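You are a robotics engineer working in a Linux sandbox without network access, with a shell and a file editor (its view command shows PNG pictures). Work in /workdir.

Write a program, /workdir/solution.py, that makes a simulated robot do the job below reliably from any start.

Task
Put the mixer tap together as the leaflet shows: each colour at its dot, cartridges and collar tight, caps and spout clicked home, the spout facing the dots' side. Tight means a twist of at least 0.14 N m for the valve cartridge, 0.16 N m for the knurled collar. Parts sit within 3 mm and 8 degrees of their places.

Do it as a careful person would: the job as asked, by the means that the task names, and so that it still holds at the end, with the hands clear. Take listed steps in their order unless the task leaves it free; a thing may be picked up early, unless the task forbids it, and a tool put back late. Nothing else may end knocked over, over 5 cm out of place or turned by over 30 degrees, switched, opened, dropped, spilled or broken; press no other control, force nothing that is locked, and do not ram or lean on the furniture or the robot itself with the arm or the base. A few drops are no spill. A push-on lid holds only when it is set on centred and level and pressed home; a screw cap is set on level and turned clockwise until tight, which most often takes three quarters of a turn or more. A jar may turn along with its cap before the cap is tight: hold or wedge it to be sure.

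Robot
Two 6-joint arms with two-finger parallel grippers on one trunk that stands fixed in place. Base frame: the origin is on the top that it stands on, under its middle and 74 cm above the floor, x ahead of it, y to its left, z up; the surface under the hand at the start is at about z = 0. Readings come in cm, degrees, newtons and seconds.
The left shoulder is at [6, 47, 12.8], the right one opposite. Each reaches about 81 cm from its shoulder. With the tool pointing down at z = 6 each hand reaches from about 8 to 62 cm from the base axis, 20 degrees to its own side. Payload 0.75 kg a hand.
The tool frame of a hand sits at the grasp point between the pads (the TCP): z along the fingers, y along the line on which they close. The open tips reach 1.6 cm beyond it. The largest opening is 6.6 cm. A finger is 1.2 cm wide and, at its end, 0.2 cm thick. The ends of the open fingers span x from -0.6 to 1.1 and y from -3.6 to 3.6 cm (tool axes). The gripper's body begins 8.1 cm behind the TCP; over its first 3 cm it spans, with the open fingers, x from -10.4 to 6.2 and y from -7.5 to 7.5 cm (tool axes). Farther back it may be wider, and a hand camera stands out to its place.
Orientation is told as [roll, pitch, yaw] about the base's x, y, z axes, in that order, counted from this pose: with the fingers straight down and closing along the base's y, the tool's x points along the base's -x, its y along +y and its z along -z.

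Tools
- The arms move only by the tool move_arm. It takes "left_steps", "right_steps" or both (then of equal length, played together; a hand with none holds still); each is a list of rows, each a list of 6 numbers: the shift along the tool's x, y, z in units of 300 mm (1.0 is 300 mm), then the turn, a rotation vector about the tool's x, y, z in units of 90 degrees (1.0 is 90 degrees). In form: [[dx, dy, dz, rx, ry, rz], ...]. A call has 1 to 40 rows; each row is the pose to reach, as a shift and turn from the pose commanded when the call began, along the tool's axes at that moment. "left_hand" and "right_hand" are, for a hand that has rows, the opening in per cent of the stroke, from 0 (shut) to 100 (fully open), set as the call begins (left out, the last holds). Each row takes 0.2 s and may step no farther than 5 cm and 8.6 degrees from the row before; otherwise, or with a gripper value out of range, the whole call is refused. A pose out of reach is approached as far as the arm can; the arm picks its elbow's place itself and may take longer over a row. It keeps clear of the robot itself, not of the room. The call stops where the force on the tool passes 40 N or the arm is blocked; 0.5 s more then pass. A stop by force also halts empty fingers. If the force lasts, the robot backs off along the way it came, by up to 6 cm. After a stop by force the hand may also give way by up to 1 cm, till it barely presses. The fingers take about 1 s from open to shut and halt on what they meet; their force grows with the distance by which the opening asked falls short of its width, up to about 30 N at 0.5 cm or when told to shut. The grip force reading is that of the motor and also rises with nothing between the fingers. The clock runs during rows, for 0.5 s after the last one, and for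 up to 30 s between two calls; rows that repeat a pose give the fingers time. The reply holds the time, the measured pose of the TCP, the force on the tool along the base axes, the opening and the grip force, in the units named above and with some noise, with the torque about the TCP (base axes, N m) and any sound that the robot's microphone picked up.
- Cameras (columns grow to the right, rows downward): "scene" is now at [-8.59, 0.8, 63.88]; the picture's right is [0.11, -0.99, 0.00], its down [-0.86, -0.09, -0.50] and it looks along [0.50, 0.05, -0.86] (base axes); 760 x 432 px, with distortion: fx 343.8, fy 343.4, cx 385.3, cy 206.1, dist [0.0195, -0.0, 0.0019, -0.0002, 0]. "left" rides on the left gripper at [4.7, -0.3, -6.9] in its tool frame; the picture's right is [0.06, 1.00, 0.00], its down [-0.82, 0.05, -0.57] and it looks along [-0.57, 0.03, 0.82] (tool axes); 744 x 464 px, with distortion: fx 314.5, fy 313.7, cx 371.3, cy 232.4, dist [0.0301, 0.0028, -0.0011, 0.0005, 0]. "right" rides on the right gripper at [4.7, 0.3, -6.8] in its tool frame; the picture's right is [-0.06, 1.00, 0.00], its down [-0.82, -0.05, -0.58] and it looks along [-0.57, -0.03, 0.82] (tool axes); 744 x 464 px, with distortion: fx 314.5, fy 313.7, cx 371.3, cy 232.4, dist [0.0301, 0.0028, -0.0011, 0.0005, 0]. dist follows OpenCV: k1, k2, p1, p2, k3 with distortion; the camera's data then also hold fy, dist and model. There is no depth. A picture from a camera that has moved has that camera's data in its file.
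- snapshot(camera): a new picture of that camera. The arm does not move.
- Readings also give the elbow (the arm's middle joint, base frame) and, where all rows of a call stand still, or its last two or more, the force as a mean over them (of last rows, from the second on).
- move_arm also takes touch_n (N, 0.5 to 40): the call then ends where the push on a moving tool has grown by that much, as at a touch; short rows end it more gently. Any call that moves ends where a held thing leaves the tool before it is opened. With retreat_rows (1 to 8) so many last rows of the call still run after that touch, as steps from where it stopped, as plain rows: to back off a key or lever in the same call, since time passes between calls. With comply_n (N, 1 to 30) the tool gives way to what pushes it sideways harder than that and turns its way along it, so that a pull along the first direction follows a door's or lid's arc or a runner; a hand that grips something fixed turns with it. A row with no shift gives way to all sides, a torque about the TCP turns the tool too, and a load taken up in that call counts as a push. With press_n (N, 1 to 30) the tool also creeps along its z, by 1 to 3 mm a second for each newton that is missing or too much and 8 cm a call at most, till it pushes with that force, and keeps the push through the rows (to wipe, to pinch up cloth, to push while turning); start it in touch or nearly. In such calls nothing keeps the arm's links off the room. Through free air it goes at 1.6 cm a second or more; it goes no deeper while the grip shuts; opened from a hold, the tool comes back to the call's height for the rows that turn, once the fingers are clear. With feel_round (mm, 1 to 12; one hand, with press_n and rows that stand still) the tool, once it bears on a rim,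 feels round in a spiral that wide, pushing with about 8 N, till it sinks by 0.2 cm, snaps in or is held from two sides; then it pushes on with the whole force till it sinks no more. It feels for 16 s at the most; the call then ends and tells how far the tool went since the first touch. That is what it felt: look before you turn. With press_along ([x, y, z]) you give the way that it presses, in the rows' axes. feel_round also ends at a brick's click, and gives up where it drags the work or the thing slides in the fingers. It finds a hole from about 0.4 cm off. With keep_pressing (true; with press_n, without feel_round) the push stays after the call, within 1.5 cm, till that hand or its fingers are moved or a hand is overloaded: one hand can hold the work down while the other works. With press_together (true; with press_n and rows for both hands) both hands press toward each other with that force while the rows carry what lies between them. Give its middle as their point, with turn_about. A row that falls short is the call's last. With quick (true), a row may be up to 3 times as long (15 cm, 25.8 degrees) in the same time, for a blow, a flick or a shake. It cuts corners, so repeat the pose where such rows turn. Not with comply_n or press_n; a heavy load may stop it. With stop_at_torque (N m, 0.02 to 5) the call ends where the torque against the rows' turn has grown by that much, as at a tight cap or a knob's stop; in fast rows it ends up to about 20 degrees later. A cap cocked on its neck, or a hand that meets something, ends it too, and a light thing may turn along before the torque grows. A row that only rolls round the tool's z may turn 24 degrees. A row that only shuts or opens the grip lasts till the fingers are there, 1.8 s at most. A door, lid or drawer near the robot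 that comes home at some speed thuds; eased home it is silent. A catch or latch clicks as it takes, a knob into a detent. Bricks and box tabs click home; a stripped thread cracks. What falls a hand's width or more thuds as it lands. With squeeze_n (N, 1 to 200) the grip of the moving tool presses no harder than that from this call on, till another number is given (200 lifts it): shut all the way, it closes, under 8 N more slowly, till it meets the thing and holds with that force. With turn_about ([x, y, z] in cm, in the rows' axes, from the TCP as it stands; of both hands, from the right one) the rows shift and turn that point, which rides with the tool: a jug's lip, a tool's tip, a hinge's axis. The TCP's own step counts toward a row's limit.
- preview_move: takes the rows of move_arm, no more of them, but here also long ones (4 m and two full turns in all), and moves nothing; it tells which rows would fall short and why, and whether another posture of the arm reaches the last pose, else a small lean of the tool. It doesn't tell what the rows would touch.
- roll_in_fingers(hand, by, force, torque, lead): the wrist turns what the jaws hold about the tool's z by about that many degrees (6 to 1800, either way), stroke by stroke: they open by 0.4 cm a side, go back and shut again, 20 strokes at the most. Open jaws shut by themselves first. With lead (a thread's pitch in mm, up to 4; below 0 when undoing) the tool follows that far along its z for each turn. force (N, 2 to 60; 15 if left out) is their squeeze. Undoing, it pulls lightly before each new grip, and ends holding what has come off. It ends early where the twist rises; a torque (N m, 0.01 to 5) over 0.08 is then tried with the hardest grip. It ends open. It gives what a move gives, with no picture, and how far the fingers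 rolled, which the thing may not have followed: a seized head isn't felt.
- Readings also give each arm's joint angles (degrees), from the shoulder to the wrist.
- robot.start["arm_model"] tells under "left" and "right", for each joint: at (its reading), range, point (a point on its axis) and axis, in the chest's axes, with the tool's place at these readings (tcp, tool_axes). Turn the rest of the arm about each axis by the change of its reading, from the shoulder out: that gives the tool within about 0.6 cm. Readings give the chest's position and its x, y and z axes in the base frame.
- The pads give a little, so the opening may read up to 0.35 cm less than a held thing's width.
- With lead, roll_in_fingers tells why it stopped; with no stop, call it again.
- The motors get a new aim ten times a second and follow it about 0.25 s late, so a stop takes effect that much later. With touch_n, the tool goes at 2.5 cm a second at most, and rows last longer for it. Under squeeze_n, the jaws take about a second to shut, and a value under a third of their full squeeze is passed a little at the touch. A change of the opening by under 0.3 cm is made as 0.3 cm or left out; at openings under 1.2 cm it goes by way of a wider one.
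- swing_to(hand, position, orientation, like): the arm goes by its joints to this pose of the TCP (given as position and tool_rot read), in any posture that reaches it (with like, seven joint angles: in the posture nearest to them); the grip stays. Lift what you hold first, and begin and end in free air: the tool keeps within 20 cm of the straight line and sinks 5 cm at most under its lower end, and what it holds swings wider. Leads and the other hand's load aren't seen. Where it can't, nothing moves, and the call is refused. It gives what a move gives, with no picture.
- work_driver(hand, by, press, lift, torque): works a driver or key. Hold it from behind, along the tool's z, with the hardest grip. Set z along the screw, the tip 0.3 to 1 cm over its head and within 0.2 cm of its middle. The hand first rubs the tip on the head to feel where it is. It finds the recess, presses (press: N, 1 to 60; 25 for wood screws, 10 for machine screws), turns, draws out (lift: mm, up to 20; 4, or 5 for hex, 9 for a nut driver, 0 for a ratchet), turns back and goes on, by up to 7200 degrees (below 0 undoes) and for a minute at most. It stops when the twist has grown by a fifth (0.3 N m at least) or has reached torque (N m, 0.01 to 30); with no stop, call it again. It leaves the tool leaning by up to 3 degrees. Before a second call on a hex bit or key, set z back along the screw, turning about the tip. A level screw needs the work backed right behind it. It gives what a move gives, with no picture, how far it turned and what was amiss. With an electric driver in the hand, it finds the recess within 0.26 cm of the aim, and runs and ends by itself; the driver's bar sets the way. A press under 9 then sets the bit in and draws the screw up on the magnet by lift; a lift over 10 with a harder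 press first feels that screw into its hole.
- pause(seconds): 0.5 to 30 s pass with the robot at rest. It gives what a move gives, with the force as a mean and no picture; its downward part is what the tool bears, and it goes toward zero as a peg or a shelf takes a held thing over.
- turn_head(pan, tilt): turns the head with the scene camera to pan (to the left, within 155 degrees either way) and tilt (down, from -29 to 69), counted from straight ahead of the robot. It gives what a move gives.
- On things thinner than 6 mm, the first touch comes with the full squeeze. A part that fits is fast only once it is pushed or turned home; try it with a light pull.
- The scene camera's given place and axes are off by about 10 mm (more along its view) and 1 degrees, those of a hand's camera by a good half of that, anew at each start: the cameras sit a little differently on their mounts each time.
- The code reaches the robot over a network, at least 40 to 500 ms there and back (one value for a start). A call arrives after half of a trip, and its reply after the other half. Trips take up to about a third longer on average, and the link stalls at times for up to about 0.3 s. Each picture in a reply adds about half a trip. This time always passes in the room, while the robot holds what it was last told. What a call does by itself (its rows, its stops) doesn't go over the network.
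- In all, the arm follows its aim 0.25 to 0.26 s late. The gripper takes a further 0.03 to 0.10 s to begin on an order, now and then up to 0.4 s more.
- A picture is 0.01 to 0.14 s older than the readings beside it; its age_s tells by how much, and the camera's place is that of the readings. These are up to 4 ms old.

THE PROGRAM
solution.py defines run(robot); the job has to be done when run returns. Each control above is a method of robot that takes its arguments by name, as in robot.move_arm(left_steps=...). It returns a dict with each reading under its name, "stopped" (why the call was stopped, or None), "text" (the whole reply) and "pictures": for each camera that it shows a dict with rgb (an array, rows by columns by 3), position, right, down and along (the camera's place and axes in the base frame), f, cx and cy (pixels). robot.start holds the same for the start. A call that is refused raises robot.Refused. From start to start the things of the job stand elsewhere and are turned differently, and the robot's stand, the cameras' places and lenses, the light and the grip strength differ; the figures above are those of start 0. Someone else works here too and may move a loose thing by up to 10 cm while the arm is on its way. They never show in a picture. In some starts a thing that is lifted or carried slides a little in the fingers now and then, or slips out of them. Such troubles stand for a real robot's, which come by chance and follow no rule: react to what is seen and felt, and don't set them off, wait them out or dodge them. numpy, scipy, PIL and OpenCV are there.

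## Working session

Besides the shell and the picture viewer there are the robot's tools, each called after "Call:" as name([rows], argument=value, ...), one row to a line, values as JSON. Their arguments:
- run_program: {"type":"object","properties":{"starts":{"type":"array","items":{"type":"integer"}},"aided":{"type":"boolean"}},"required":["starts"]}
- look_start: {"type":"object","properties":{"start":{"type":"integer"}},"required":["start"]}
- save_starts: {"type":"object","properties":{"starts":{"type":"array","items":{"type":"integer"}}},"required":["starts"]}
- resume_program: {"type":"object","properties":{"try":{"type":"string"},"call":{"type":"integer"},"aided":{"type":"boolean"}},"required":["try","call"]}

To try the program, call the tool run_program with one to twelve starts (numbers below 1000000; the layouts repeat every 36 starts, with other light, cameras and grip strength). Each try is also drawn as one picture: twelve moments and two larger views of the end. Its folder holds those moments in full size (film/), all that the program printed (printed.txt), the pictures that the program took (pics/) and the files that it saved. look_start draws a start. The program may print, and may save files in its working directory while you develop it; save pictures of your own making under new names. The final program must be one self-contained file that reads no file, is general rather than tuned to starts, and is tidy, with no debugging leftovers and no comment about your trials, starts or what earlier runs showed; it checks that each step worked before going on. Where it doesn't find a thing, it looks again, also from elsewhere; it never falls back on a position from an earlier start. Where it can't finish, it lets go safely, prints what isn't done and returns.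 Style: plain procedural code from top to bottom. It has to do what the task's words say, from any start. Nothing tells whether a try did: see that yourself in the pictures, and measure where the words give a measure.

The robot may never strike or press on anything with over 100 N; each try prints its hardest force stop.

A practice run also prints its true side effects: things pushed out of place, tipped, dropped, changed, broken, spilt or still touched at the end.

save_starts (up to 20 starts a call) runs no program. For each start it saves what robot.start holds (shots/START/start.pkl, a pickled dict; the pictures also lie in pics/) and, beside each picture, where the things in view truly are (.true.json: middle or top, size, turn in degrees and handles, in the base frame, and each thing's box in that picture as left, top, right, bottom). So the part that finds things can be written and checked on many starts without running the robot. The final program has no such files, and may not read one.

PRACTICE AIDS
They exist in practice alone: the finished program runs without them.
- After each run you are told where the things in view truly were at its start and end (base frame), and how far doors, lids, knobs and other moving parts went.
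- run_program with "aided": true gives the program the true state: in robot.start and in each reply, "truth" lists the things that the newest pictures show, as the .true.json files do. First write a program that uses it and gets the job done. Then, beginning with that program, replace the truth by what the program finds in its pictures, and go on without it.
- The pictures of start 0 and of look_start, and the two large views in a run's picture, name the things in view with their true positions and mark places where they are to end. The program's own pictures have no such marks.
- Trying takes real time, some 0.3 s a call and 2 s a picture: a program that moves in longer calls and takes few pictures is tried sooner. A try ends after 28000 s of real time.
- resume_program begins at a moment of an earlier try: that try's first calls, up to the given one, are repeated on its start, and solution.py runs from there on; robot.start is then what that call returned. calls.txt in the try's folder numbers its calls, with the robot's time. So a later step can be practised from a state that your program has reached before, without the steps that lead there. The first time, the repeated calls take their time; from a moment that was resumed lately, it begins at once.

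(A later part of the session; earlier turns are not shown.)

```bash
cd /workdir && cat src/a_base.py src/c_shapes.py src/d_find.py
```

```text
import cv2
import numpy as np
from scipy.optimize import least_squares
from scipy.sparse import coo_matrix
from scipy.sparse.csgraph import connected_components
from scipy.spatial import cKDTree
from scipy.spatial.transform import Rotation

# ---------------------------------------------------------------- arm geometry (cm, degrees)

SIDE = {'left': -1, 'right': 1}
UPPER_ARM, FOREARM, HAND_LENGTH, ELBOW_BEND = 30.585, 30.0, 19.97, 11.23
JOINT_LOW = np.array([-60, -100, 24, -150, 12, -170])
JOINT_HIGH = np.array([74.5, 67, 168, 150, 122, 170])
FULL_OPENING = 6.6
DOWN = np.diag([-1.0, 1.0, -1.0])
UP = np.array([0.0, 0.0, 1.0])
ARM = {}


def turn(axis, degrees):
    """Rotation matrices about the x, y or z axis (0, 1, 2)."""
    angle = np.radians(degrees)
    i, j = (axis + 1) % 3, (axis + 2) % 3
    R = np.zeros(np.shape(angle) + (3, 3))
    R[..., axis, axis] = 1
    R[..., i, i] = R[..., j, j] = np.cos(angle)
    R[..., j, i] = np.sin(angle)
    R[..., i, j] = -np.sin(angle)
    return R


def frame(R=np.eye(3), p=(0, 0, 0)):
    T = np.zeros(np.broadcast_shapes(np.shape(R)[:-2], np.shape(p)[:-1]) + (4, 4))
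    T[..., :3, :3], T[..., :3, 3], T[..., 3, 3] = R, p, 1
    return T


def twist(v):
    """The frame given by a shift and a rotation vector."""
    return frame(Rotation.from_rotvec(v[3:6], degrees=True).as_matrix(), v[:3])


def rotvec(R):
    return Rotation.from_matrix(R[..., :3, :3]).as_rotvec(degrees=True)


def carry(T, points):
    return points @ np.swapaxes(T[..., :3, :3], -1, -2) + T[..., None, :3, 3]


def shifted(T, shift):
    return frame(p=shift) @ T


def length(v):
    return np.linalg.norm(v, axis=-1)


def wrap(degrees, period=360):
    return (degrees + period / 2) % period - period / 2


def heading_of(T):
    return np.degrees(np.arctan2(T[..., 1, 0], T[..., 0, 0]))


def tip_frame(p, heading, pitch=0.0):
    """Fingertips at p, closing level and across the heading; a negative pitch leans them along it."""
    return frame(turn(2, heading) @ turn(1, pitch) @ DOWN, p)


def shoulder(hand):
    return np.array([6.0, -47.0 * SIDE[hand], 12.8])


def forward(hand, q):
    """Tool frame and elbow for the joint angles q."""
    s = SIDE[hand]
    plane = turn(2, s * q[..., 0])
    fore = plane @ turn(1, q[..., 1] + q[..., 2])
    R = fore @ turn(2, s * q[..., 3]) @ turn(1, q[..., 4]) @ turn(2, s * q[..., 5])
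    elbow = shoulder(hand) + UPPER_ARM * (plane @ turn(1, q[..., 1] + ELBOW_BEND))[..., 2]
    return frame(R, elbow + FOREARM * fore[..., 2] + HAND_LENGTH * R[..., 2]), elbow


def inverse(hand, T):
    """Joint angles for tool frames, elbow up; what lies beyond reach gets a stretched elbow."""
    s = SIDE[hand]
    wrist = T[..., :3, 3] - HAND_LENGTH * T[..., :3, 2] - shoulder(hand)
    heading = np.degrees(np.arctan2(wrist[..., 1], wrist[..., 0]))
    bend = np.arccos(np.clip((length(wrist) ** 2 - UPPER_ARM ** 2 - FOREARM ** 2) / (2 * UPPER_ARM * FOREARM), -1, 1))
    lean = np.degrees(np.arctan2(length(wrist[..., :2]), wrist[..., 2])
                      - np.arctan2(FOREARM * np.sin(bend), UPPER_ARM + FOREARM * np.cos(bend)))
    bend = np.degrees(bend)
    M = np.swapaxes(turn(2, heading) @ turn(1, lean + bend), -1, -2) @ T[..., :3, :3]
    return np.stack([s * heading, lean - ELBOW_BEND, bend + ELBOW_BEND,
                     s * np.degrees(np.arctan2(M[..., 1, 2], M[..., 0, 2])),
                     np.degrees(np.arccos(np.clip(M[..., 2, 2], -1, 1))),
                     s * np.degrees(np.arctan2(M[..., 2, 1], -M[..., 2, 0]))], -1)


def flange(hand, q):
    """Where the tool truly is for the joint readings q."""
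    return ARM[hand]['base'] @ forward(hand, q + ARM[hand]['offset'])[0]


def tips(hand, q=None):
    return flange(hand, ARM[hand]['q'] if q is None else q) @ ARM[hand]['tips']


def joints_for(hand, T):
    arm = ARM[hand]
    return inverse(hand, np.linalg.inv(arm['base']) @ T @ np.linalg.inv(arm['tips'])) - arm['offset']


def in_range(q, spare=0.0):
    return ((q > JOINT_LOW + spare) & (q < JOINT_HIGH - spare)).all(-1)


# ---------------------------------------------------------------- the things, as sets of round solids

def solid(start, end, radius, colour='chrome', hole=0.0, taper=None, rims=True):
    """A cylinder or cone between two points; plain numbers are heights on the z axis."""
    start, end = [np.array(p, float) if np.ndim(p) else p * UP for p in (start, end)]
    axis = (end - start) / length(end - start)
    across = np.cross([0.36, 0.48, 0.8], axis)
    across /= length(across)
    return {'T': frame(np.c_[across, np.cross(axis, across), axis], start), 'height': length(end - start),
            'radii': (radius, taper or radius), 'hole': hole, 'colour': colour, 'rims': rims}


def moved(shape, T):
    return [dict(s, T=T @ s['T']) for s in shape]


def arch(degrees):
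    return np.array([ARCH_RADIUS * (1 - np.cos(np.radians(degrees))), 0, ARCH_HEIGHT + ARCH_RADIUS * np.sin(np.radians(degrees))])


ARCH_RADIUS, ARCH_HEIGHT, BOSS_SPACING = 4.3, 10.2, 7.5
SHAPES = {
    'seat seal': [solid(0, 0.8, 0.9, 'black', 0.42)],
    'base ring': [solid(0, 0.8, 2.3, 'black', 1.6)],
    'shroud': [solid(0, 3.0, 2.0, hole=1.6), solid(3.0, 3.4, 2.0, hole=0.5, taper=1.6)],
    'handle': [solid(0, 1.6, 1.1, hole=0.52)] + [
        solid(UP + a * d, UP + b * d, r, rims=False) for d in turn(2, np.arange(4) * 90)[..., 0]
        for a, b, r in ((1.1, 2.0, 0.35), (2.05, 2.75, 0.52))],
    'strainer': [solid(0, 0.8, 1.25, 'green')],
    'bush': [solid(0, 1.4, 1.25, 'white', 0.95)],
    'spout seal': [solid(0, 0.8, 1.25, 'orange', 0.97)],
    'collar': [solid(0, 1.2, 2.2, hole=1.85), solid(1.2, 1.8, 2.2, hole=0.98, taper=2.12)],
    'spout': [solid(2.6, 3.5, 1.3), solid(3.5, ARCH_HEIGHT, 0.9, rims=False),
              solid(arch(180), arch(180) - 2.7 * UP, 0.95, rims=False)]
    + [solid(arch(a), arch(a + 20), 0.9, rims=False) for a in range(0, 180, 20)],
    'spigot': [solid(0.2, 2.6, 0.85, 'brass'), solid(2.6, 3.5, 1.3), solid(3.5, ARCH_HEIGHT, 0.9, rims=False)],
    'stand': [solid(0, 2.6, 2.5, 'dark')],
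    'middle boss': [solid(4.4, 7.4, 1.77, 'brass', 1.37)],
}
for tint in ('red', 'blue'):
    SHAPES[tint + ' boss'] = [solid(4.4, 6.4, 1.46, 'brass', 1.04)]
    SHAPES[tint + ' cap'] = [solid(0, 0.8, 0.9, tint), solid(0.8, 1.2, 0.9, tint, taper=0.7)]
    SHAPES[tint + ' cartridge'] = [solid(0, 1.2, 0.9, 'brass'), solid(1.2, 2.4, 1.35, 'brass'),
                                   solid(2.4, 3.0, 1.2, tint), solid(3.0, 5.8, 0.4, 'brass')]
SHAPES['bosses'] = (SHAPES['middle boss'] + moved(SHAPES['red boss'], frame(p=[0, BOSS_SPACING, 0]))
                    + moved(SHAPES['blue boss'], frame(p=[0, -BOSS_SPACING, 0])))


# ---------------------------------------------------------------- finding shapes in pictures

# Mean and spread of log(red / green), log(green / blue) and log brightness, as compared with the table.
COLOURS = {
    'wood': [[0.10, 0.16, 0.0], [0.08, 0.15, 0.3]], 'dark': [[0.15, 0.12, -0.8], [0.12, 0.17, 0.35]],
    'black': [[-0.08, -0.08, -0.7], [0.1, 0.12, 0.55]], 'white': [[-0.06, -0.08, 0.35], [0.08, 0.1, 0.3]],
    'green': [[-0.75, 0.45, -0.3], [0.2, 0.2, 0.6]], 'orange': [[0.42, 0.54, -0.1], [0.12, 0.17, 0.35]],
    'brass': [[0.22, 0.95, -0.4], [0.13, 0.3, 0.45]], 'red': [[0.85, 0.1, -0.45], [0.3, 0.18, 0.55]],
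    'blue': [[-0.52, -0.68, -0.25], [0.22, 0.2, 0.5]],
}
LABEL = {name: k + 1 for k, name in enumerate(COLOURS)}


def prepare(view):
    """Add to a view the direction of its edges and its colours as compared with the table's."""
    if 'edges' in view:
        return view
    view['clear'] = clear_pixels(view)
    log = np.log(cv2.GaussianBlur(view['rgb'].astype(np.float32), (0, 0), 0.8) + 10)
    gx, gy = cv2.Sobel(log, -1, 1, 0) / 8, cv2.Sobel(log, -1, 0, 1) / 8
    xx, yy, xy = (gx * gx).mean(2), (gy * gy).mean(2), (gx * gy).mean(2)
    edges = np.dstack([xx - yy, 2 * xy]) * (view['clear'] / (xx + yy + 0.045 ** 2))[..., None]
    view['edges'] = np.round(edges * 127).astype(np.int16)
    colours = np.dstack([log[..., 0] - log[..., 1], log[..., 1] - log[..., 2], log.mean(2)])
    small, weight = colours[2::4, 2::4], view['clear'][2::4, 2::4]
    weight = weight * np.exp(-((small[..., :2] - [0.26, 0.36]) ** 2 / [0.15 ** 2, 0.2 ** 2]).sum(2)).astype(np.float32) + np.float32(1e-9)
    table = cv2.GaussianBlur(small * weight[..., None], (0, 0), 15) / cv2.GaussianBlur(weight, (0, 0), 15)[..., None]
    colours -= cv2.resize(table, colours.shape[1::-1]) * np.float32([0.5, 0.5, 1])
    misfit = [(((colours - mean) / spread) ** 2) @ np.float32([0.5] * 3) + np.log(spread).sum()
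              for mean, spread in np.float32(list(COLOURS.values()))]
    view['colours'] = (np.argmin(misfit, 0) + 1).astype(np.uint8) * view['clear']
    return view


def hidden(points, eye, shape):
    """Which points some solid of the shape hides from the eye."""
    T = np.array([s['T'] for s in shape])
    p = (points - T[:, None, :3, 3]) @ T[:, :3, :3]
    d = ((eye - points) / length(eye - points)[:, None]) @ T[:, :3, :3] + 1e-9
    height, outer, hole = np.array([[s['height'], min(s['radii']), s['hole']] for s in shape]).T[..., None]
    ends = np.sort([-p[..., 2] / d[..., 2], (height - p[..., 2]) / d[..., 2]], 0)
    a, b, c = (d[..., :2] ** 2).sum(2), (p * d)[..., :2].sum(2), (p[..., :2] ** 2).sum(2)
    inside = []
    for radius in (outer - 0.03, hole + 0.03 * (hole > 0)):
        half = np.sqrt(np.maximum(b * b - a * (c - radius ** 2), 0))
        inside.append(np.maximum(np.minimum((half - b) / a, ends[1]) - np.maximum((-half - b) / a, np.maximum(ends[0], 0)), 0))
    return (inside[0] - inside[1] > 0.06).any(0)


def outline(shape, eye, spacing, others=()):
    """What the eye sees of a shape: edge points with their directions, and surface points with their colours."""
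    edges, skin, colours = [], [], []
    for s in shape:
        (r0, r1), height, hole = s['radii'], s['height'], s['hole']
        angles = np.linspace(0, 2 * np.pi, max(int(6.3 * r0 / spacing), 8), endpoint=False)
        out, onward = [np.c_[np.cos(a), np.sin(a), 0 * a] for a in (angles, angles + np.pi / 2)]
        e = (eye - s['T'][:3, 3]) @ s['T'][:3, :3]
        found = []
        if s['rims']:
            found = [[r * out + z * UP, onward] for r, z in ((r0, 0), (r1, height))[r0 != r1:]]
            found += [[hole * out + height * (e[2] > 0) * UP, onward]] * (hole > 0)
        share = (np.arange(int(height / spacing + 0.5))[:, None] + 0.5) / max(int(height / spacing + 0.5), 1)
        if r0 == r1 and length(e[:2]) > 1.2 * r0:
            for a in np.arctan2(e[1], e[0]) + np.array([-1, 1]) * np.arccos(r0 / length(e[:2])):
                found.append([[r0 * np.cos(a), r0 * np.sin(a), 0] + share * height * UP, 0 * share + UP])
        edges += [np.stack([carry(s['T'], p), d @ s['T'][:3, :3].T], 1) for p, d in found]
        if s['colour'] != 'chrome':
            top = out[::2] * (r1 + hole) / 2 + height * (e[2] > 0) * UP
            side = out[out @ e > 0.35 * length(e)] * (r0 + r1) / 2 + height / 2 * UP
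            skin.append(carry(s['T'], np.r_[top[:len(top) * int(abs(e[2]) > 0.3 * length(e))], side]))
            colours += [LABEL[s['colour']]] * len(skin[-1])
    edges, skin = np.concatenate(edges), np.concatenate(skin + [np.zeros((0, 3))])
    seen = ~hidden(np.r_[edges[:, 0], skin], eye, list(shape) + list(others))
    return edges[seen[:len(edges)]], skin[seen[len(edges):]], np.array(colours)[seen[len(edges):]]


def likeness(shape, poses, views, others=(), spacing=0.3):
    """How well the views show the shape at each of some nearby poses, by edges and colours: 0 to 1."""
    middle, sums, weights = poses[len(poses) // 2], np.zeros((2, len(poses))), np.zeros((2, 1))
    back = np.linalg.inv(middle)
    for view in views:
        edges, skin, colours = outline(shape, carry(back, view['T'][None, :3, 3])[0], spacing, moved(others, back))
        at = project(view, carry(middle, np.r_[edges[:, 0], skin]))
        clear = sample(prepare(view)['clear'], at) > 0
        along = project(view, carry(middle, edges[:, 0] + 0.01 * edges[:, 1])) - at[:len(edges)]
        angle = 2 * np.arctan2(along[:, 1], along[:, 0])
        pixels = project(view, carry(poses, np.r_[edges[:, 0], skin]))
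        across = -np.c_[np.cos(angle), np.sin(angle)] * clear[:len(edges), None] / 127
        sums[0] += (sample(view['edges'], pixels[:, :len(edges)]) * across).sum((1, 2))
        sums[1] += (sample(view['colours'], pixels[:, len(edges):]) == colours) @ (1.0 * clear[len(edges):])
        weights[:, 0] += clear[:len(edges)].sum(), clear[len(edges):].sum()
    edges, colours = (sums + [[0], [1]]) / (weights + [[8], [1]])
    return edges * (0.3 + 0.7 * colours)


def fit(shape, pose, views, spans, step, others=(), rounds=3):
    """Search round a pose for the best likeness. Each span is a shift and a turn about the pose's origin, either way."""
    spans = np.array(spans, float)
    size = max(length(s['T'][:3, 3]) + s['radii'][0] for s in shape)
    reach = length(spans[:, :3]) + np.radians(length(spans[:, 3:])) * size
    for _ in range(rounds):
        counts = np.ceil(reach / step - 1e-6).astype(int)
        grid = np.stack(np.meshgrid(*[np.linspace(-1, 1, 2 * n + 1) for n in counts], indexing='ij'), -1).reshape(-1, len(spans)) @ spans
        poses = frame(Rotation.from_rotvec(grid[:, 3:], degrees=True).as_matrix() @ pose[:3, :3], pose[:3, 3] + grid[:, :3])
        scores = likeness(shape, poses, views, others, np.clip(3 * step, 0.15, 0.5))
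        pose, spans, reach, step = poses[scores.argmax()], spans / counts[:, None] * 0.8, reach / counts * 0.8, step * 0.4
    return pose, scores.max()


def sliding(cm, degrees=0):
    """Spans for a thing that slides, and perhaps turns, on a level surface."""
    return [[cm, 0, 0, 0, 0, 0], [0, cm, 0, 0, 0, 0]] + [[0, 0, 0, 0, 0, degrees]] * (degrees > 0)


def best_views(views, point, count):
    """The views that show the surroundings of a point largest."""
    around = point + 1.2 * turn(2, np.arange(4) * 90)[..., 0]
    views = [v for v in views if sample(prepare(v)['clear'], project(v, around)).all() and v['T'][2, 3] > point[2] + 3]
    return sorted(views, key=lambda v: length(v['T'][:3, 3] - point) ** 2 / (v['T'][2, 3] - point[2]))[:count]


def plan_view(views, grid):
    """For level points: how much the views show there of edges (0) and of each colour (its label)."""
    total, weights = np.zeros(grid.shape[:2] + (len(LABEL) + 1,)), 1e-9
    for view in views:
        pixels, sight = project(prepare(view), grid), view['T'][:3, 3] - grid
        labels = sample(view['colours'], pixels)
        weight = (labels > 0) * np.maximum(sight[..., 2] / length(sight) - 0.4, 0) / length(sight)
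        shares = 1.0 * (labels[..., None] == np.arange(len(LABEL) + 1))
        shares[..., 0] = length(sample(view['edges'], pixels) / 127)
        total, weights = total + shares * weight[..., None], weights + weight
    return total / weights[..., None]


# ---------------------------------------------------------------- finding the things on the table

CELL = 0.3
TABLE = np.stack(np.meshgrid(np.arange(-6, 70, CELL), np.arange(-56, 70, CELL), [0.0], indexing='ij'), -1)[:, :, 0]
BOARD = np.array([[-5.1, -12, 0], [4.2, 12, 2.4]])
SHEET = np.array([21, 29.7, 0])  # the leaflet's upper corner
RACK = np.array([[-2, -7.5, 0], [2, 7.5, 1.3]])
TYPICAL_LIKENESS = {'strainer': 0.7, 'spout seal': 0.65, 'red cartridge': 0.35, 'blue cartridge': 0.35, 'red cap': 0.6,
                    'blue cap': 0.6, 'base ring': 0.5, 'seat seal': 0.65, 'collar': 0.58, 'handle': 0.42, 'shroud': 0.53,
                    'bush': 0.65, 'spout': 0.4}
WORLD = {}


def blurred(image, cm):
    return cv2.GaussianBlur(image, (0, 0), cm / CELL)


def peaks(evidence, count, apart):
    """The places on the table with the most evidence."""
    evidence, least, spots = evidence.copy(), 0.02 * evidence.max(), []
    while len(spots) < count and evidence.max() > least:
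        spots.append(TABLE.reshape(-1, 3)[evidence.argmax()])
        evidence[length(TABLE - spots[-1]) < apart] = 0
    return spots


def patches(image, size):
    return np.maximum(blurred(image, size) - blurred(image, size + 2), 0)


def likely_spots(name, plan, cells, count):
    """Where the plan view has a patch of edges and of the colours that suit a thing, or, for chrome, of crisp edges."""
    shape = SHAPES['stand' if name == 'spout' else name]
    size, labels = 0.8 * max(s['radii'][0] for s in shape), {LABEL.get(s['colour'], 0) for s in shape} | {0}
    evidence = np.prod([patches(plan[..., label], size) for label in labels], 0)
    if len(labels) > 1:
        return peaks(evidence * cells, count, 2)
    crisp = patches(np.abs(plan[..., 0] - blurred(plan[..., 0], 0.5)), 1.2)
    return peaks(evidence * cells, 2 * count, 2) + peaks(crisp * cells, count, 2)


def yawed(angles):
    return frame(turn(2, np.array(angles, float)))


def resting_poses(name):
    """The ways in which a thing may be lying about, with its middle over the origin."""
    if 'cartridge' in name:
        return np.r_[yawed(range(0, 360, 15)) @ frame(turn(1, 90), [-2.9, 0, 1.35]), yawed([0])]
    if name == 'spout':
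        return yawed(range(0, 360, 10)) @ frame(turn(1, 3), [-0.07, 0, 0])
    return yawed({'handle': range(0, 90, 10), 'bosses': range(-90, 90, 6)}.get(name, [0]))


def recognise(name, spot, views, reach=1.0):
    """The likeliest pose of a thing near a spot, and its likeness."""
    shape, near, rests = SHAPES[name], best_views(views, spot, 4), resting_poses(name)
    core = [s for s in shape if length(s['T'][:2, 3]) + length(s['T'][:2, 2]) < 0.01]
    if name in ('handle', 'spout'):
        pose, score = fit(core, frame(p=spot), near, sliding(reach), 0.2, rounds=1)
        spot, reach = pose[:3, 3], 0.2
        if score < 0.15:
            return pose, 0
    pose = max((fit(shape, shifted(rest, spot), near, sliding(reach), 0.2, rounds=1) for rest in rests), key=lambda f: f[1])[0]
    return fit(shape, pose, near, sliding(0.3, 6 * (len(rests) > 1)), 0.12)


def middle_of(name, pose):
    return carry(pose, np.mean([s['T'][:3, 3] + s['T'][:3, 2] * s['height'] / 2 for s in SHAPES[name]], 0)[None])[0]


def sight_landmarks(views, things, reach):
    """Sightings of the things' middles, each measured in one view alone, and their heights."""
    sightings, heights = [], {}
    for thing in things:
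        name, pose, landmark, rows = thing['name'], thing['pose'], -1 - len(heights), []
        for view in best_views(views, pose[:3, 3], 10):
            own, score = fit(SHAPES[name], pose, [view], sliding(reach), 0.15)
            seen = (middle_of(name, own) - view['T'][:3, 3]) @ view['T'][:3, :3]
            if score > 0.4:
                rows.append([view['number'], landmark, *(seen[:2] / seen[2])])
        if len(rows) >= 2:
            sightings, heights[landmark] = sightings + rows, middle_of(name, pose)[2]
    return np.array(sightings).reshape(-1, 4), heights


def find_leaflet(points):
    """The leaflet's frame (x along its foot from its middle, y up its face), from the features on it."""
    points = points[points[:, 2] > 1]
    trios = points[np.random.default_rng(0).integers(len(points), size=(400, 3))]
    normals = np.cross(trios[:, 1] - trios[:, 0], trios[:, 2] - trios[:, 0])
    flat = np.abs(((points - trios[:, :1]) * normals[:, None]).sum(2)) < 0.4 * length(normals)[:, None]
    points = points[flat[flat.sum(1).argmax()]]
    normal = np.linalg.svd(points - points.mean(0))[2][2]
    normal *= np.sign(normal[2])
    foot = np.cross(UP, normal) / length(normal[:2])
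    slope = np.cross(normal, foot)
    ends = np.percentile((points - points.mean(0)) @ foot, [1.5, 98.5])
    origin = points.mean(0) + foot * ends.mean() - slope * points[:, 2].mean() / slope[2]
    WORLD['leaflet'] = frame(np.c_[foot, slope, normal], origin)


def centre_leaflet(views):
    """Shift the leaflet's frame along its foot till both side edges lie on steps from white to the browner room."""
    shifts, steps = np.arange(-4, 4, 0.1), 0
    for way in (-1, 1):
        strip = carry(WORLD['leaflet'], np.stack(np.meshgrid(shifts + way * SHEET[0], np.arange(1, 14, 0.5), [0]), -1)[:, :, 0])
        for view in views:
            pixels = project(view, strip)
            colours, seen = np.log(sample(view['rgb'], pixels) + 10.0), sample(prepare(view)['clear'], pixels)
            paleness = 2 * colours[..., 2] - colours[..., 0]
            steps += way * ((paleness[:, :-6] - paleness[:, 6:]).clip(-0.4, 0.4) * seen[:, :-6] * seen[:, 6:]).sum(0)
    WORLD['leaflet'] = WORLD['leaflet'] @ frame(p=[shifts[steps.argmax() + 3], 0, 0])


def within(T, low, high):
    """The cells of the table within a rectangle that lies along the x axis of T."""
    offset = (TABLE - T[:3, 3]) @ turn(2, heading_of(T))[:, :2]
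    return ((offset > low) & (offset < high)).all(-1)


def open_table():
    """The cells of the table where loose things can lie."""
    cells = ~within(WORLD['leaflet'], [1 - SHEET[0], 0], [SHEET[0] - 1, 40]) & (length(TABLE) > 6)
    for hand in SIDE:
        offset = (TABLE - shoulder(hand))[..., :2]
        cells &= (length(offset) > 11.5) & ((offset[..., 0] > 0) | (offset[..., 1] * SIDE[hand] > 8))
    for name, corners in (('tap', BOARD), ('rack', RACK)):
        if name in WORLD:
            cells &= ~within(WORLD[name], *corners[:, :2])
    return cells


def find_tap(views):
    """The tap's frame, with the dots toward -x, and the side of each colour."""
    brass = blurred(plan_view(views, TABLE + 5.5 * UP)[..., LABEL['brass']] * open_table(), 1.2)
    tap, score = max((recognise('bosses', spot, views, 1.6) for spot in peaks(brass, 7, 4)), key=lambda f: f[1])
    for pose in tap @ yawed([0, 180]):
        dots = carry(pose, np.array([[[-4 + dx, y, 2.4] for dx in (-0.4, 0, 0.4)] for y in (-BOSS_SPACING, BOSS_SPACING)]))
        shares = plan_view(views, dots).mean(1)[:, [LABEL['red'], LABEL['blue']]]
        red = int(shares[1, 0] + shares[0, 1] > shares[0, 0] + shares[1, 1])
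        if score > 0.15 and min(shares[red, 0], shares[1 - red, 1]) > 0.15:
            WORLD.update(tap=pose, bosses={'red': (2 * red - 1) * BOSS_SPACING, 'blue': (1 - 2 * red) * BOSS_SPACING, 'middle': 0})
    DEBUG['tap'] = score, shares  # DEBUG


def find_rack(views):
    """The frame of the low rack: where edges best make up all four sides of its outline."""
    edges = plan_view(views, TABLE + RACK[1, 2] * UP)[..., 0]
    edges, half, tries = (edges - blurred(edges, 1)) * open_table(), RACK[1, :2], []
    for yaw in range(-90, 90, 3):
        offset = CELL * np.stack(np.meshgrid(*[np.arange(-28, 29)] * 2, indexing='ij'), -1) @ turn(2, yaw)[:2, :2]
        sides = [(np.abs(offset[..., k] - way * half[k]) < 0.35) & (np.abs(offset[..., 1 - k]) < half[1 - k])
                 for k in (0, 1) for way in (-1, 1)]
        sides = np.array([cv2.filter2D(edges, -1, side / side.sum()) for side in sides])
        score = sides.min(0) + sides.mean(0)
        tries.append((score.max(), frame(turn(2, yaw), TABLE.reshape(-1, 3)[score.argmax()])))
    DEBUG['rack'] = max(t[0] for t in tries)  # DEBUG
    WORLD['rack'] = max(tries, key=lambda t: t[0])[1]


def footprint(name, pose, margin):
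    """The cells of the table under and round a thing."""
    cells = np.zeros(TABLE.shape[:2], bool)
    for s in moved(SHAPES[name], pose):
        for point in carry(s['T'], np.linspace(0, s['height'], 3)[:, None] * UP):
            cells |= length((TABLE - point)[..., :2]) < s['radii'][0] + margin
    return cells


def find_things(views, names, known=(), area=True, count=10):
    """Search the table for things of these names, apart from the known ones. Returns those that were found."""
    cells, found, plans, tries = open_table() & area, list(known), {}, []
    for thing in known:
        cells &= ~footprint(thing['name'], thing['pose'], 0.3)
    for name in dict.fromkeys(names):
        level = 3.2 if name == 'shroud' else 1.1
        if level not in plans:
            plans[level] = plan_view(views, TABLE + level * UP)
        tries += [(*recognise(name, spot, views, 1.8), name) for spot in likely_spots(name, plans[level], cells, count)]
    DEBUG['tries'] = tries  # DEBUG
    for pose, score, name in sorted(tries, key=lambda t: -t[1] / TYPICAL_LIKENESS[t[2]]):
        wanted = sum(thing['name'] == name for thing in found[len(known):]) < names.count(name)
        apart = all(length((middle_of(name, pose) - middle_of(thing['name'], thing['pose']))[:2]) > 2.2 for thing in found)
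        if wanted and apart and score > 0.45 * TYPICAL_LIKENESS[name]:
            found.append({'name': name, 'pose': pose})
    return found[len(known):]


def calibrate(views):
    """Work out both arms' errors from the survey: by the fingers, by features, and by parts of known height."""
    for hand in SIDE:
        sight_fingers(hand, [view for view in views if view['hand'] == hand])
    for number, view in enumerate(views):
        view['number'] = number
    features = match_features(views)
    find_leaflet(adjust(views, features, {}))
    for reach in (2, 0.6):
        marks = find_things(views, ['strainer', 'spout seal', 'red cap', 'blue cap'] + ['seat seal', 'base ring'] * 2, count=4)
        sightings, heights = sight_landmarks(views, marks, reach)
        find_leaflet(adjust(views, np.r_[features, sightings], heights))
    centre_leaflet(views)
```

```bash
cd /workdir && cat exp/dbg.py exp/res.py t13.py t4.py an.py
```

```text
import pickle, time, os  # DEBUG
np.set_printoptions(precision=2, suppress=True, linewidth=220)
DEBUG = {'calls': 0, 'truth': [], 'shots': 0}
def note(*a):
    with open('notes.txt', 'a') as f: print(*a, file=f)
def log(tag, view, **more):
    with open('log.pkl', 'ab') as f:
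        pickle.dump(dict(tag=tag, view=dict({k: x for k, x in view.items() if k not in ('edges', 'colours', 'clear')}, rgb=cv2.imencode('.jpg', view['rgb'], [1, 97, cv2.IMWRITE_JPEG_SAMPLING_FACTOR, cv2.IMWRITE_JPEG_SAMPLING_FACTOR_444])[1]),
                         tips=tips(view['hand'], view['q']), truth=DEBUG['truth'], calls=DEBUG['calls'], **more), f)
def describe(T):
    return 'head %.0f pitch %.0f' % (np.degrees(np.arctan2(-T[0, 1], T[1, 1])), np.degrees(np.arctan2(T[2, 0], -T[2, 2])))
def truth_of(robot, hand, thing, fresh=True):
    if not DEBUG['aided']: return ''
    if fresh and DEBUG.get('fresh'): look(robot, hand)
    elif fresh: return ''
    key = thing['name'].split()[-1]; c = tips(hand)[:2, 3]
    T = [t for t in DEBUG['truth'] if t['name'].split()[-1] == key and ('seat' in t['name']) == ('seat' in thing['name'])]
    if not T: return 'unseen'
    t = min(T, key=lambda t: length(np.array(t['centre'][:2]) - c))
    return '%s tilt %s yaw %s' % (t['centre'], t['tilt'], t['yaw'])
def spy(robot, hand, tag, thing=None):
    load = thing or ARM[hand]['load']
    if not DEBUG['aided'] or not load or load['name'] != 'spout': return
    robot.snapshot(camera='scene'); P = load['pose'] if thing else tips(hand) @ load['held']
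    note('   spy', tag, 'mid', carry(P, np.array([[4.1, 0, 7.85]]))[0], 'foot %.2f yaw %.0f' % (P[2, 3], heading_of(P) + 90), 'true', [(t['centre'], t['yaw'], t['tilt'], t['foot_top_z']) for t in DEBUG['truth'] if t['name'] == 'tap spout'][:1], ARM[hand]['force'], ARM[hand]['width'])
def checkpoint(robot, step):
    with open('state%d.pkl' % step, 'wb') as f:
        pickle.dump(dict(arm={h: {k: x for k, x in ARM[h].items() if k != 'finger misfit'} for h in ARM}, world=WORLD, calls=DEBUG['calls']), f)
    pickle.dump(DEBUG.get('moves'), open('moves.pkl', 'wb'))
    note('== step', step, 'calls', DEBUG['calls'], 'cpu %.0f' % time.process_time())
class Spy:
    def __init__(s, robot): s.r, s.start, s.Refused = robot, robot.start, robot.Refused
    def __getattr__(s, n):
        def call(**k):
            r = getattr(s.r, n)(**k); DEBUG['calls'] += 1
            if n == 'snapshot': DEBUG['truth'] = r.get('truth', [])
            h = [l for l in r['text'].splitlines() if l.startswith('heard')]
            if h: note('  ', h, 'call', DEBUG['calls'])
            return r
        return call
plain_run = run
def run(robot):
    DEBUG['aided'] = 'truth' in robot.start
    plain_run(Spy(robot))

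import glob
def run(robot):
    DEBUG['aided'] = 'truth' in robot.start
    now = robot.start['time_s']
    for d in sorted(glob.glob('/workdir/runs/0[3-9]*') + glob.glob('/workdir/runs/1*'))[::-1]:
        if not os.path.exists(d + '/calls.txt') or not os.path.exists(d + '/notes.txt'): continue
        T = {int(l.split()[0]): float(l.split()[1]) for l in open(d + '/calls.txt') if l[0].isdigit()}
        hit = [int(l.split()[2]) for l in open(d + '/notes.txt') if l.startswith('== step') and l.split()[2] != '99' and not (l.split()[2] == '0' and open(d + '/notes.txt').read(7) == 'resumed') and abs(T.get(int(l.split()[4]), -9) - now) < 0.7]
        if hit: break
    else: print('no state for', now); return
    S = pickle.load(open(d + '/state%d.pkl' % hit[0], 'rb')); ARM.update(S['arm']); WORLD.update(S['world']); DEBUG['calls'] = S['calls']
    robot = Spy(robot); note('resumed', d, hit)
    for thing in WORLD['things']: thing.pop('failed', None)
    checkpoint(robot, 0)
    work(robot, hit[0])
from dev import *
def state(f):
    S=pickle.load(open(f,'rb')); ARM.clear(); ARM.update(S['arm']); WORLD.clear(); WORLD.update(S['world'])
def world(s):
    W=pickle.load(open(f'tmp/w{s}.pkl','rb')); WORLD.clear(); WORLD.update(W['world']); ARM.clear(); ARM.update(W['arm']); WORLD['things']=W['things']; furnish(); WORLD['seats']={}
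    for h in SIDE:
        ARM[h].update(q=aloft(h,*PARKED),load=None)
        for b,y in WORLD['bosses'].items():
            seat=WORLD['tap']@frame(p=[0,y,0])
            if np.isfinite(strain(h,tip_frame(seat[:3,3]+11.5*UP,SIDE[h]*45))): WORLD['seats'][h,b]=seat
def limiter(h,T,opening,room):
    f=finger_points(opening); out=[]
    for nm,P,m in (('fing',carry(T,f[:,:3]),f[:,3]),('body',carry(T,HAND_BODY),.8),('arm',np.linspace(forward(h,joints_for(h,T))[1],T[:3,3]-21.6*T[:3,2],5),4.5)):
        d,i=room.query(P); k=(d-m).argmin(); out.append(((d-m)[k],nm,room.data[i[k]].round(1)))
        if nm=='body': out.append((P[:,2].min()-.6,'table',0))
        out.append((distance_to_room(P,cKDTree([[999,0,0]]),3).min()-np.max(m),'bounds '+nm,0))
    return min(out,key=lambda o:o[0])
def why(th):
    room=obstacles(th); n=th['name']; print(n,th['pose'][:3,3],'axis',th['pose'][:3,2],'bounds',np.round(WORLD['bounds']),'leaflet',WORLD['leaflet'][:3,3],[(t['name'],t['pose'][:2,3].round()) for t in WORLD['things'] if t is not th and length(t['pose'][:2,3]-th['pose'][:2,3])<11])
    for h in SIDE:
        B=[]
        for g in grips(n):
            F=th['pose']@symmetries(n)@g['T']; st=np.array([F,backed(F,2),backed(F,HOVER),shifted(F,LIFT*UP)]); s=strain(h,st); ok=np.isfinite(s).all(0)
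            if ok.any():
                gp=gaps(h,joints_for(h,st[:,ok]),g['opening'],room); k=gp.min(0).argmax(); B.append((gp.min(0)[k],np.degrees(np.arctan2(F[ok][k][2,0],-F[ok][k][2,2])),heading_of(F[ok][k]@frame(DOWN)),gp[:,k],g['width'],st[:,ok][gp[:,k].argmin(),k],g['opening']))
        for b in sorted(B,key=lambda b:-b[0])[:3]: print('  ',h,'pitch %.0f head %.0f'%b[1:3],b[3],b[4],limiter(h,b[5],b[6],room)[1:])
def near(n,x,y): return min([t for t in WORLD['things'] if n in t['name']],key=lambda t:length(t['pose'][:2,3]-[x,y]))
def describe(T): return '%.0f/%.0f/%.0f' % (np.degrees(np.arctan2(-T[0, 1], T[1, 1])), np.degrees(np.arctan2(T[2, 0], -T[2, 2])),np.degrees(np.arcsin(T[2,1])))
if __name__=='__main__':
    for s,n,x,y in ((1,'handle',49,-29),(2,'red cartridge',0,0),(7,'handle',3,-32),(9,'bush',52,-22),(4,'cap',0,36)):
        world(s); th=near(n,x,y); t0=time.time(); m=plan(th,'middle' if n=='bush' else 'blue')
        if m is None: why(th)
        else: print(s,n,m['hand'],'%.1f'%m['cost'],m['grip']['rank'],m['grip']['width'],describe(th['pose']@m['turn']@m['grip']['T']),m['place'] is not None and m['place'][:2,3],'%.1fs'%(time.time()-t0))
from dev import *
def describe(T): return '%.0f/%.0f' % (np.degrees(np.arctan2(-T[0, 1], T[1, 1])), np.degrees(np.arctan2(T[2, 0], -T[2, 2])))
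for s in S31[int(sys.argv[1])::2]:
    W=pickle.load(open(f'tmp/w{s}.pkl','rb')); WORLD.clear(); WORLD.update(W['world']); ARM.clear(); ARM.update(W['arm']); WORLD['things']=W['things']; furnish()
    WORLD['seats']={}
    for h in SIDE:
        ARM[h]['q']=aloft(h,*PARKED)
        for b,y in WORLD['bosses'].items():
            seat=WORLD['tap']@frame(p=[0,y,0])
            if np.isfinite(strain(h,tip_frame(seat[:3,3]+11.5*UP,SIDE[h]*45))): WORLD['seats'][h,b]=seat
    out=[]; t0=time.time(); tight=[]
    for name,boss in LEAFLET:
        loose=[t for t in WORLD['things'] if t['name']==name and not t.get('fitted')]
        th=max(loose,key=lambda t:(t['pose']-WORLD['tap'])[1,3]*WORLD['bosses'][boss]); o=name[:2]+name[-3:]+':'
        for k in range(5):
            m=plan(th,boss)
            if m is None: o+='NONE%s'%th['pose'][:2,3].round(); th['fitted']=True; break
            h,g=m['hand'],m['grip']; T=th['pose']@m['turn']@g['T']; o+=h[0]+describe(T).split('/')[1]+('(%.0f)'%m['cost'] if m['cost']>(4 if m['place'] is None else 10) else '')
            if name=='spout': o+=' h%d z%.0f'%(g['heading'],g['T'][2,3])
            q=joints_for(h,backed(T,HOVER)); c,t=route(h,q,g['opening'],obstacles(),np.zeros((0,3))); tight.append(t)
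            ARM[h]['q']=joints_for(h,shifted(T,(LIFT+(name=='spout'))*UP)); P=PARTS[name]
            goal=shifted(m['place'],LIFT*UP) if m['place'] is not None else shifted(WORLD['seats'].get((h,boss),WORLD['tap'])@yawed(m['angle']),(P['rims'][0]+ENTRY)*UP)
            q=joints_for(h,goal@g['T']); c,t=route(h,q,g['width'],obstacles(th),carry(np.linalg.inv(g['T']),skin(SHAPES[name],.8))); tight.append(t); ARM[h]['q']=q
            if max(tight[-2:])>.2: o+='!%.1f,%.1f'%tuple(tight[-2:])
            if m['place'] is None: th['pose']=shifted(WORLD['seats'].get((h,boss),WORLD['tap'])@yawed(m['angle']),P['home']*UP); th['fitted']=True; break
            th['pose']=m['place']
        if name=='spout' and m:
            for k in range(5):
                a=wrap(heading_of(WORLD['tap'])+180-heading_of(th['pose'])); m=plan_swivel(th,a); o+=' %s%.0f/%.0f(%.0f)'%(m['hand'][0],m['angle'],a,m['cost']); th['pose']=th['pose']@yawed(m['angle'])
                if m['angle']==a: break
        if '(' in o or '!' in o or 'NONE' in o or 'dge' in o or name=='spout': out.append(o)
    print(s,'%.0fs'%(time.time()-t0),' '.join(out),flush=True)
import sys,glob,re,numpy as np
HOME={'seat seal':4.8,'red cartridge':8.1,'blue cartridge':8.1,'base ring':4.8,'shroud':6.9,'handle':9.4,'red cap':11.0,'blue cap':11.0,'strainer':4.8,'bush':5.9,'spout seal':7.0,'collar':7.1}
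def vec(s): return [np.array(x.replace(',',' ').split(),float) for x in re.findall(r'\[([-\d., e]+)\]',s)]
for d in sorted(glob.glob(f'runs/{sys.argv[1]}*')):
    steps=open(d+'/notes.txt').read().split('== step'); o=[]
    for st in steps[1:]:
        L=st.splitlines(); n=int(L[0].split()[0]); names=[k for k in list(HOME)+['spout'] for l in L[1:2] if l.startswith(k)]
        if not names: continue
        name=names[0]; f=[]
        pecks=[l for l in L if re.match(r'  down \d',l) and np.abs(vec(l)[0]).max()>0]
        if pecks: f.append('pecks%d'%len(pecks))
        for k in ('FAILED','STOP','found again','pop','thud','relay'): 
            if k in st and not (k=='relay' and st.count(k)<2): f.append(k+str(st.count(k)))
        for l in L:
            if l.startswith('  in hand') and np.abs(vec(l)[0]).max()>.2: f.append('shift%s'%vec(l)[0])
            if l.startswith('  screwed') and not 1000<int(l.split()[1])<1200: f.append('turned'+l.split()[1])
        if ('cap' in name or name=='spout') and 'snap' not in st: f.append('NOSNAP')
        P=[l for l in L if l.startswith('  placed') and vec(l)]
        if P and name in HOME:
            z=vec(P[-1])[0][2]; t=float(P[-1].split('tilt')[1].split()[0])
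            if abs(z-HOME[name])>.12 or t>4: f.append('Z%.1f/t%d'%(z,t))
        if f: o.append('%d:%s %s'%(n,name[:2]+name[-3:],','.join(f)))
    print(d[5:],steps[-1].splitlines()[0],'|',' | '.join(o),'|',open(d+'/printed.txt').read()[-300:].strip())
```

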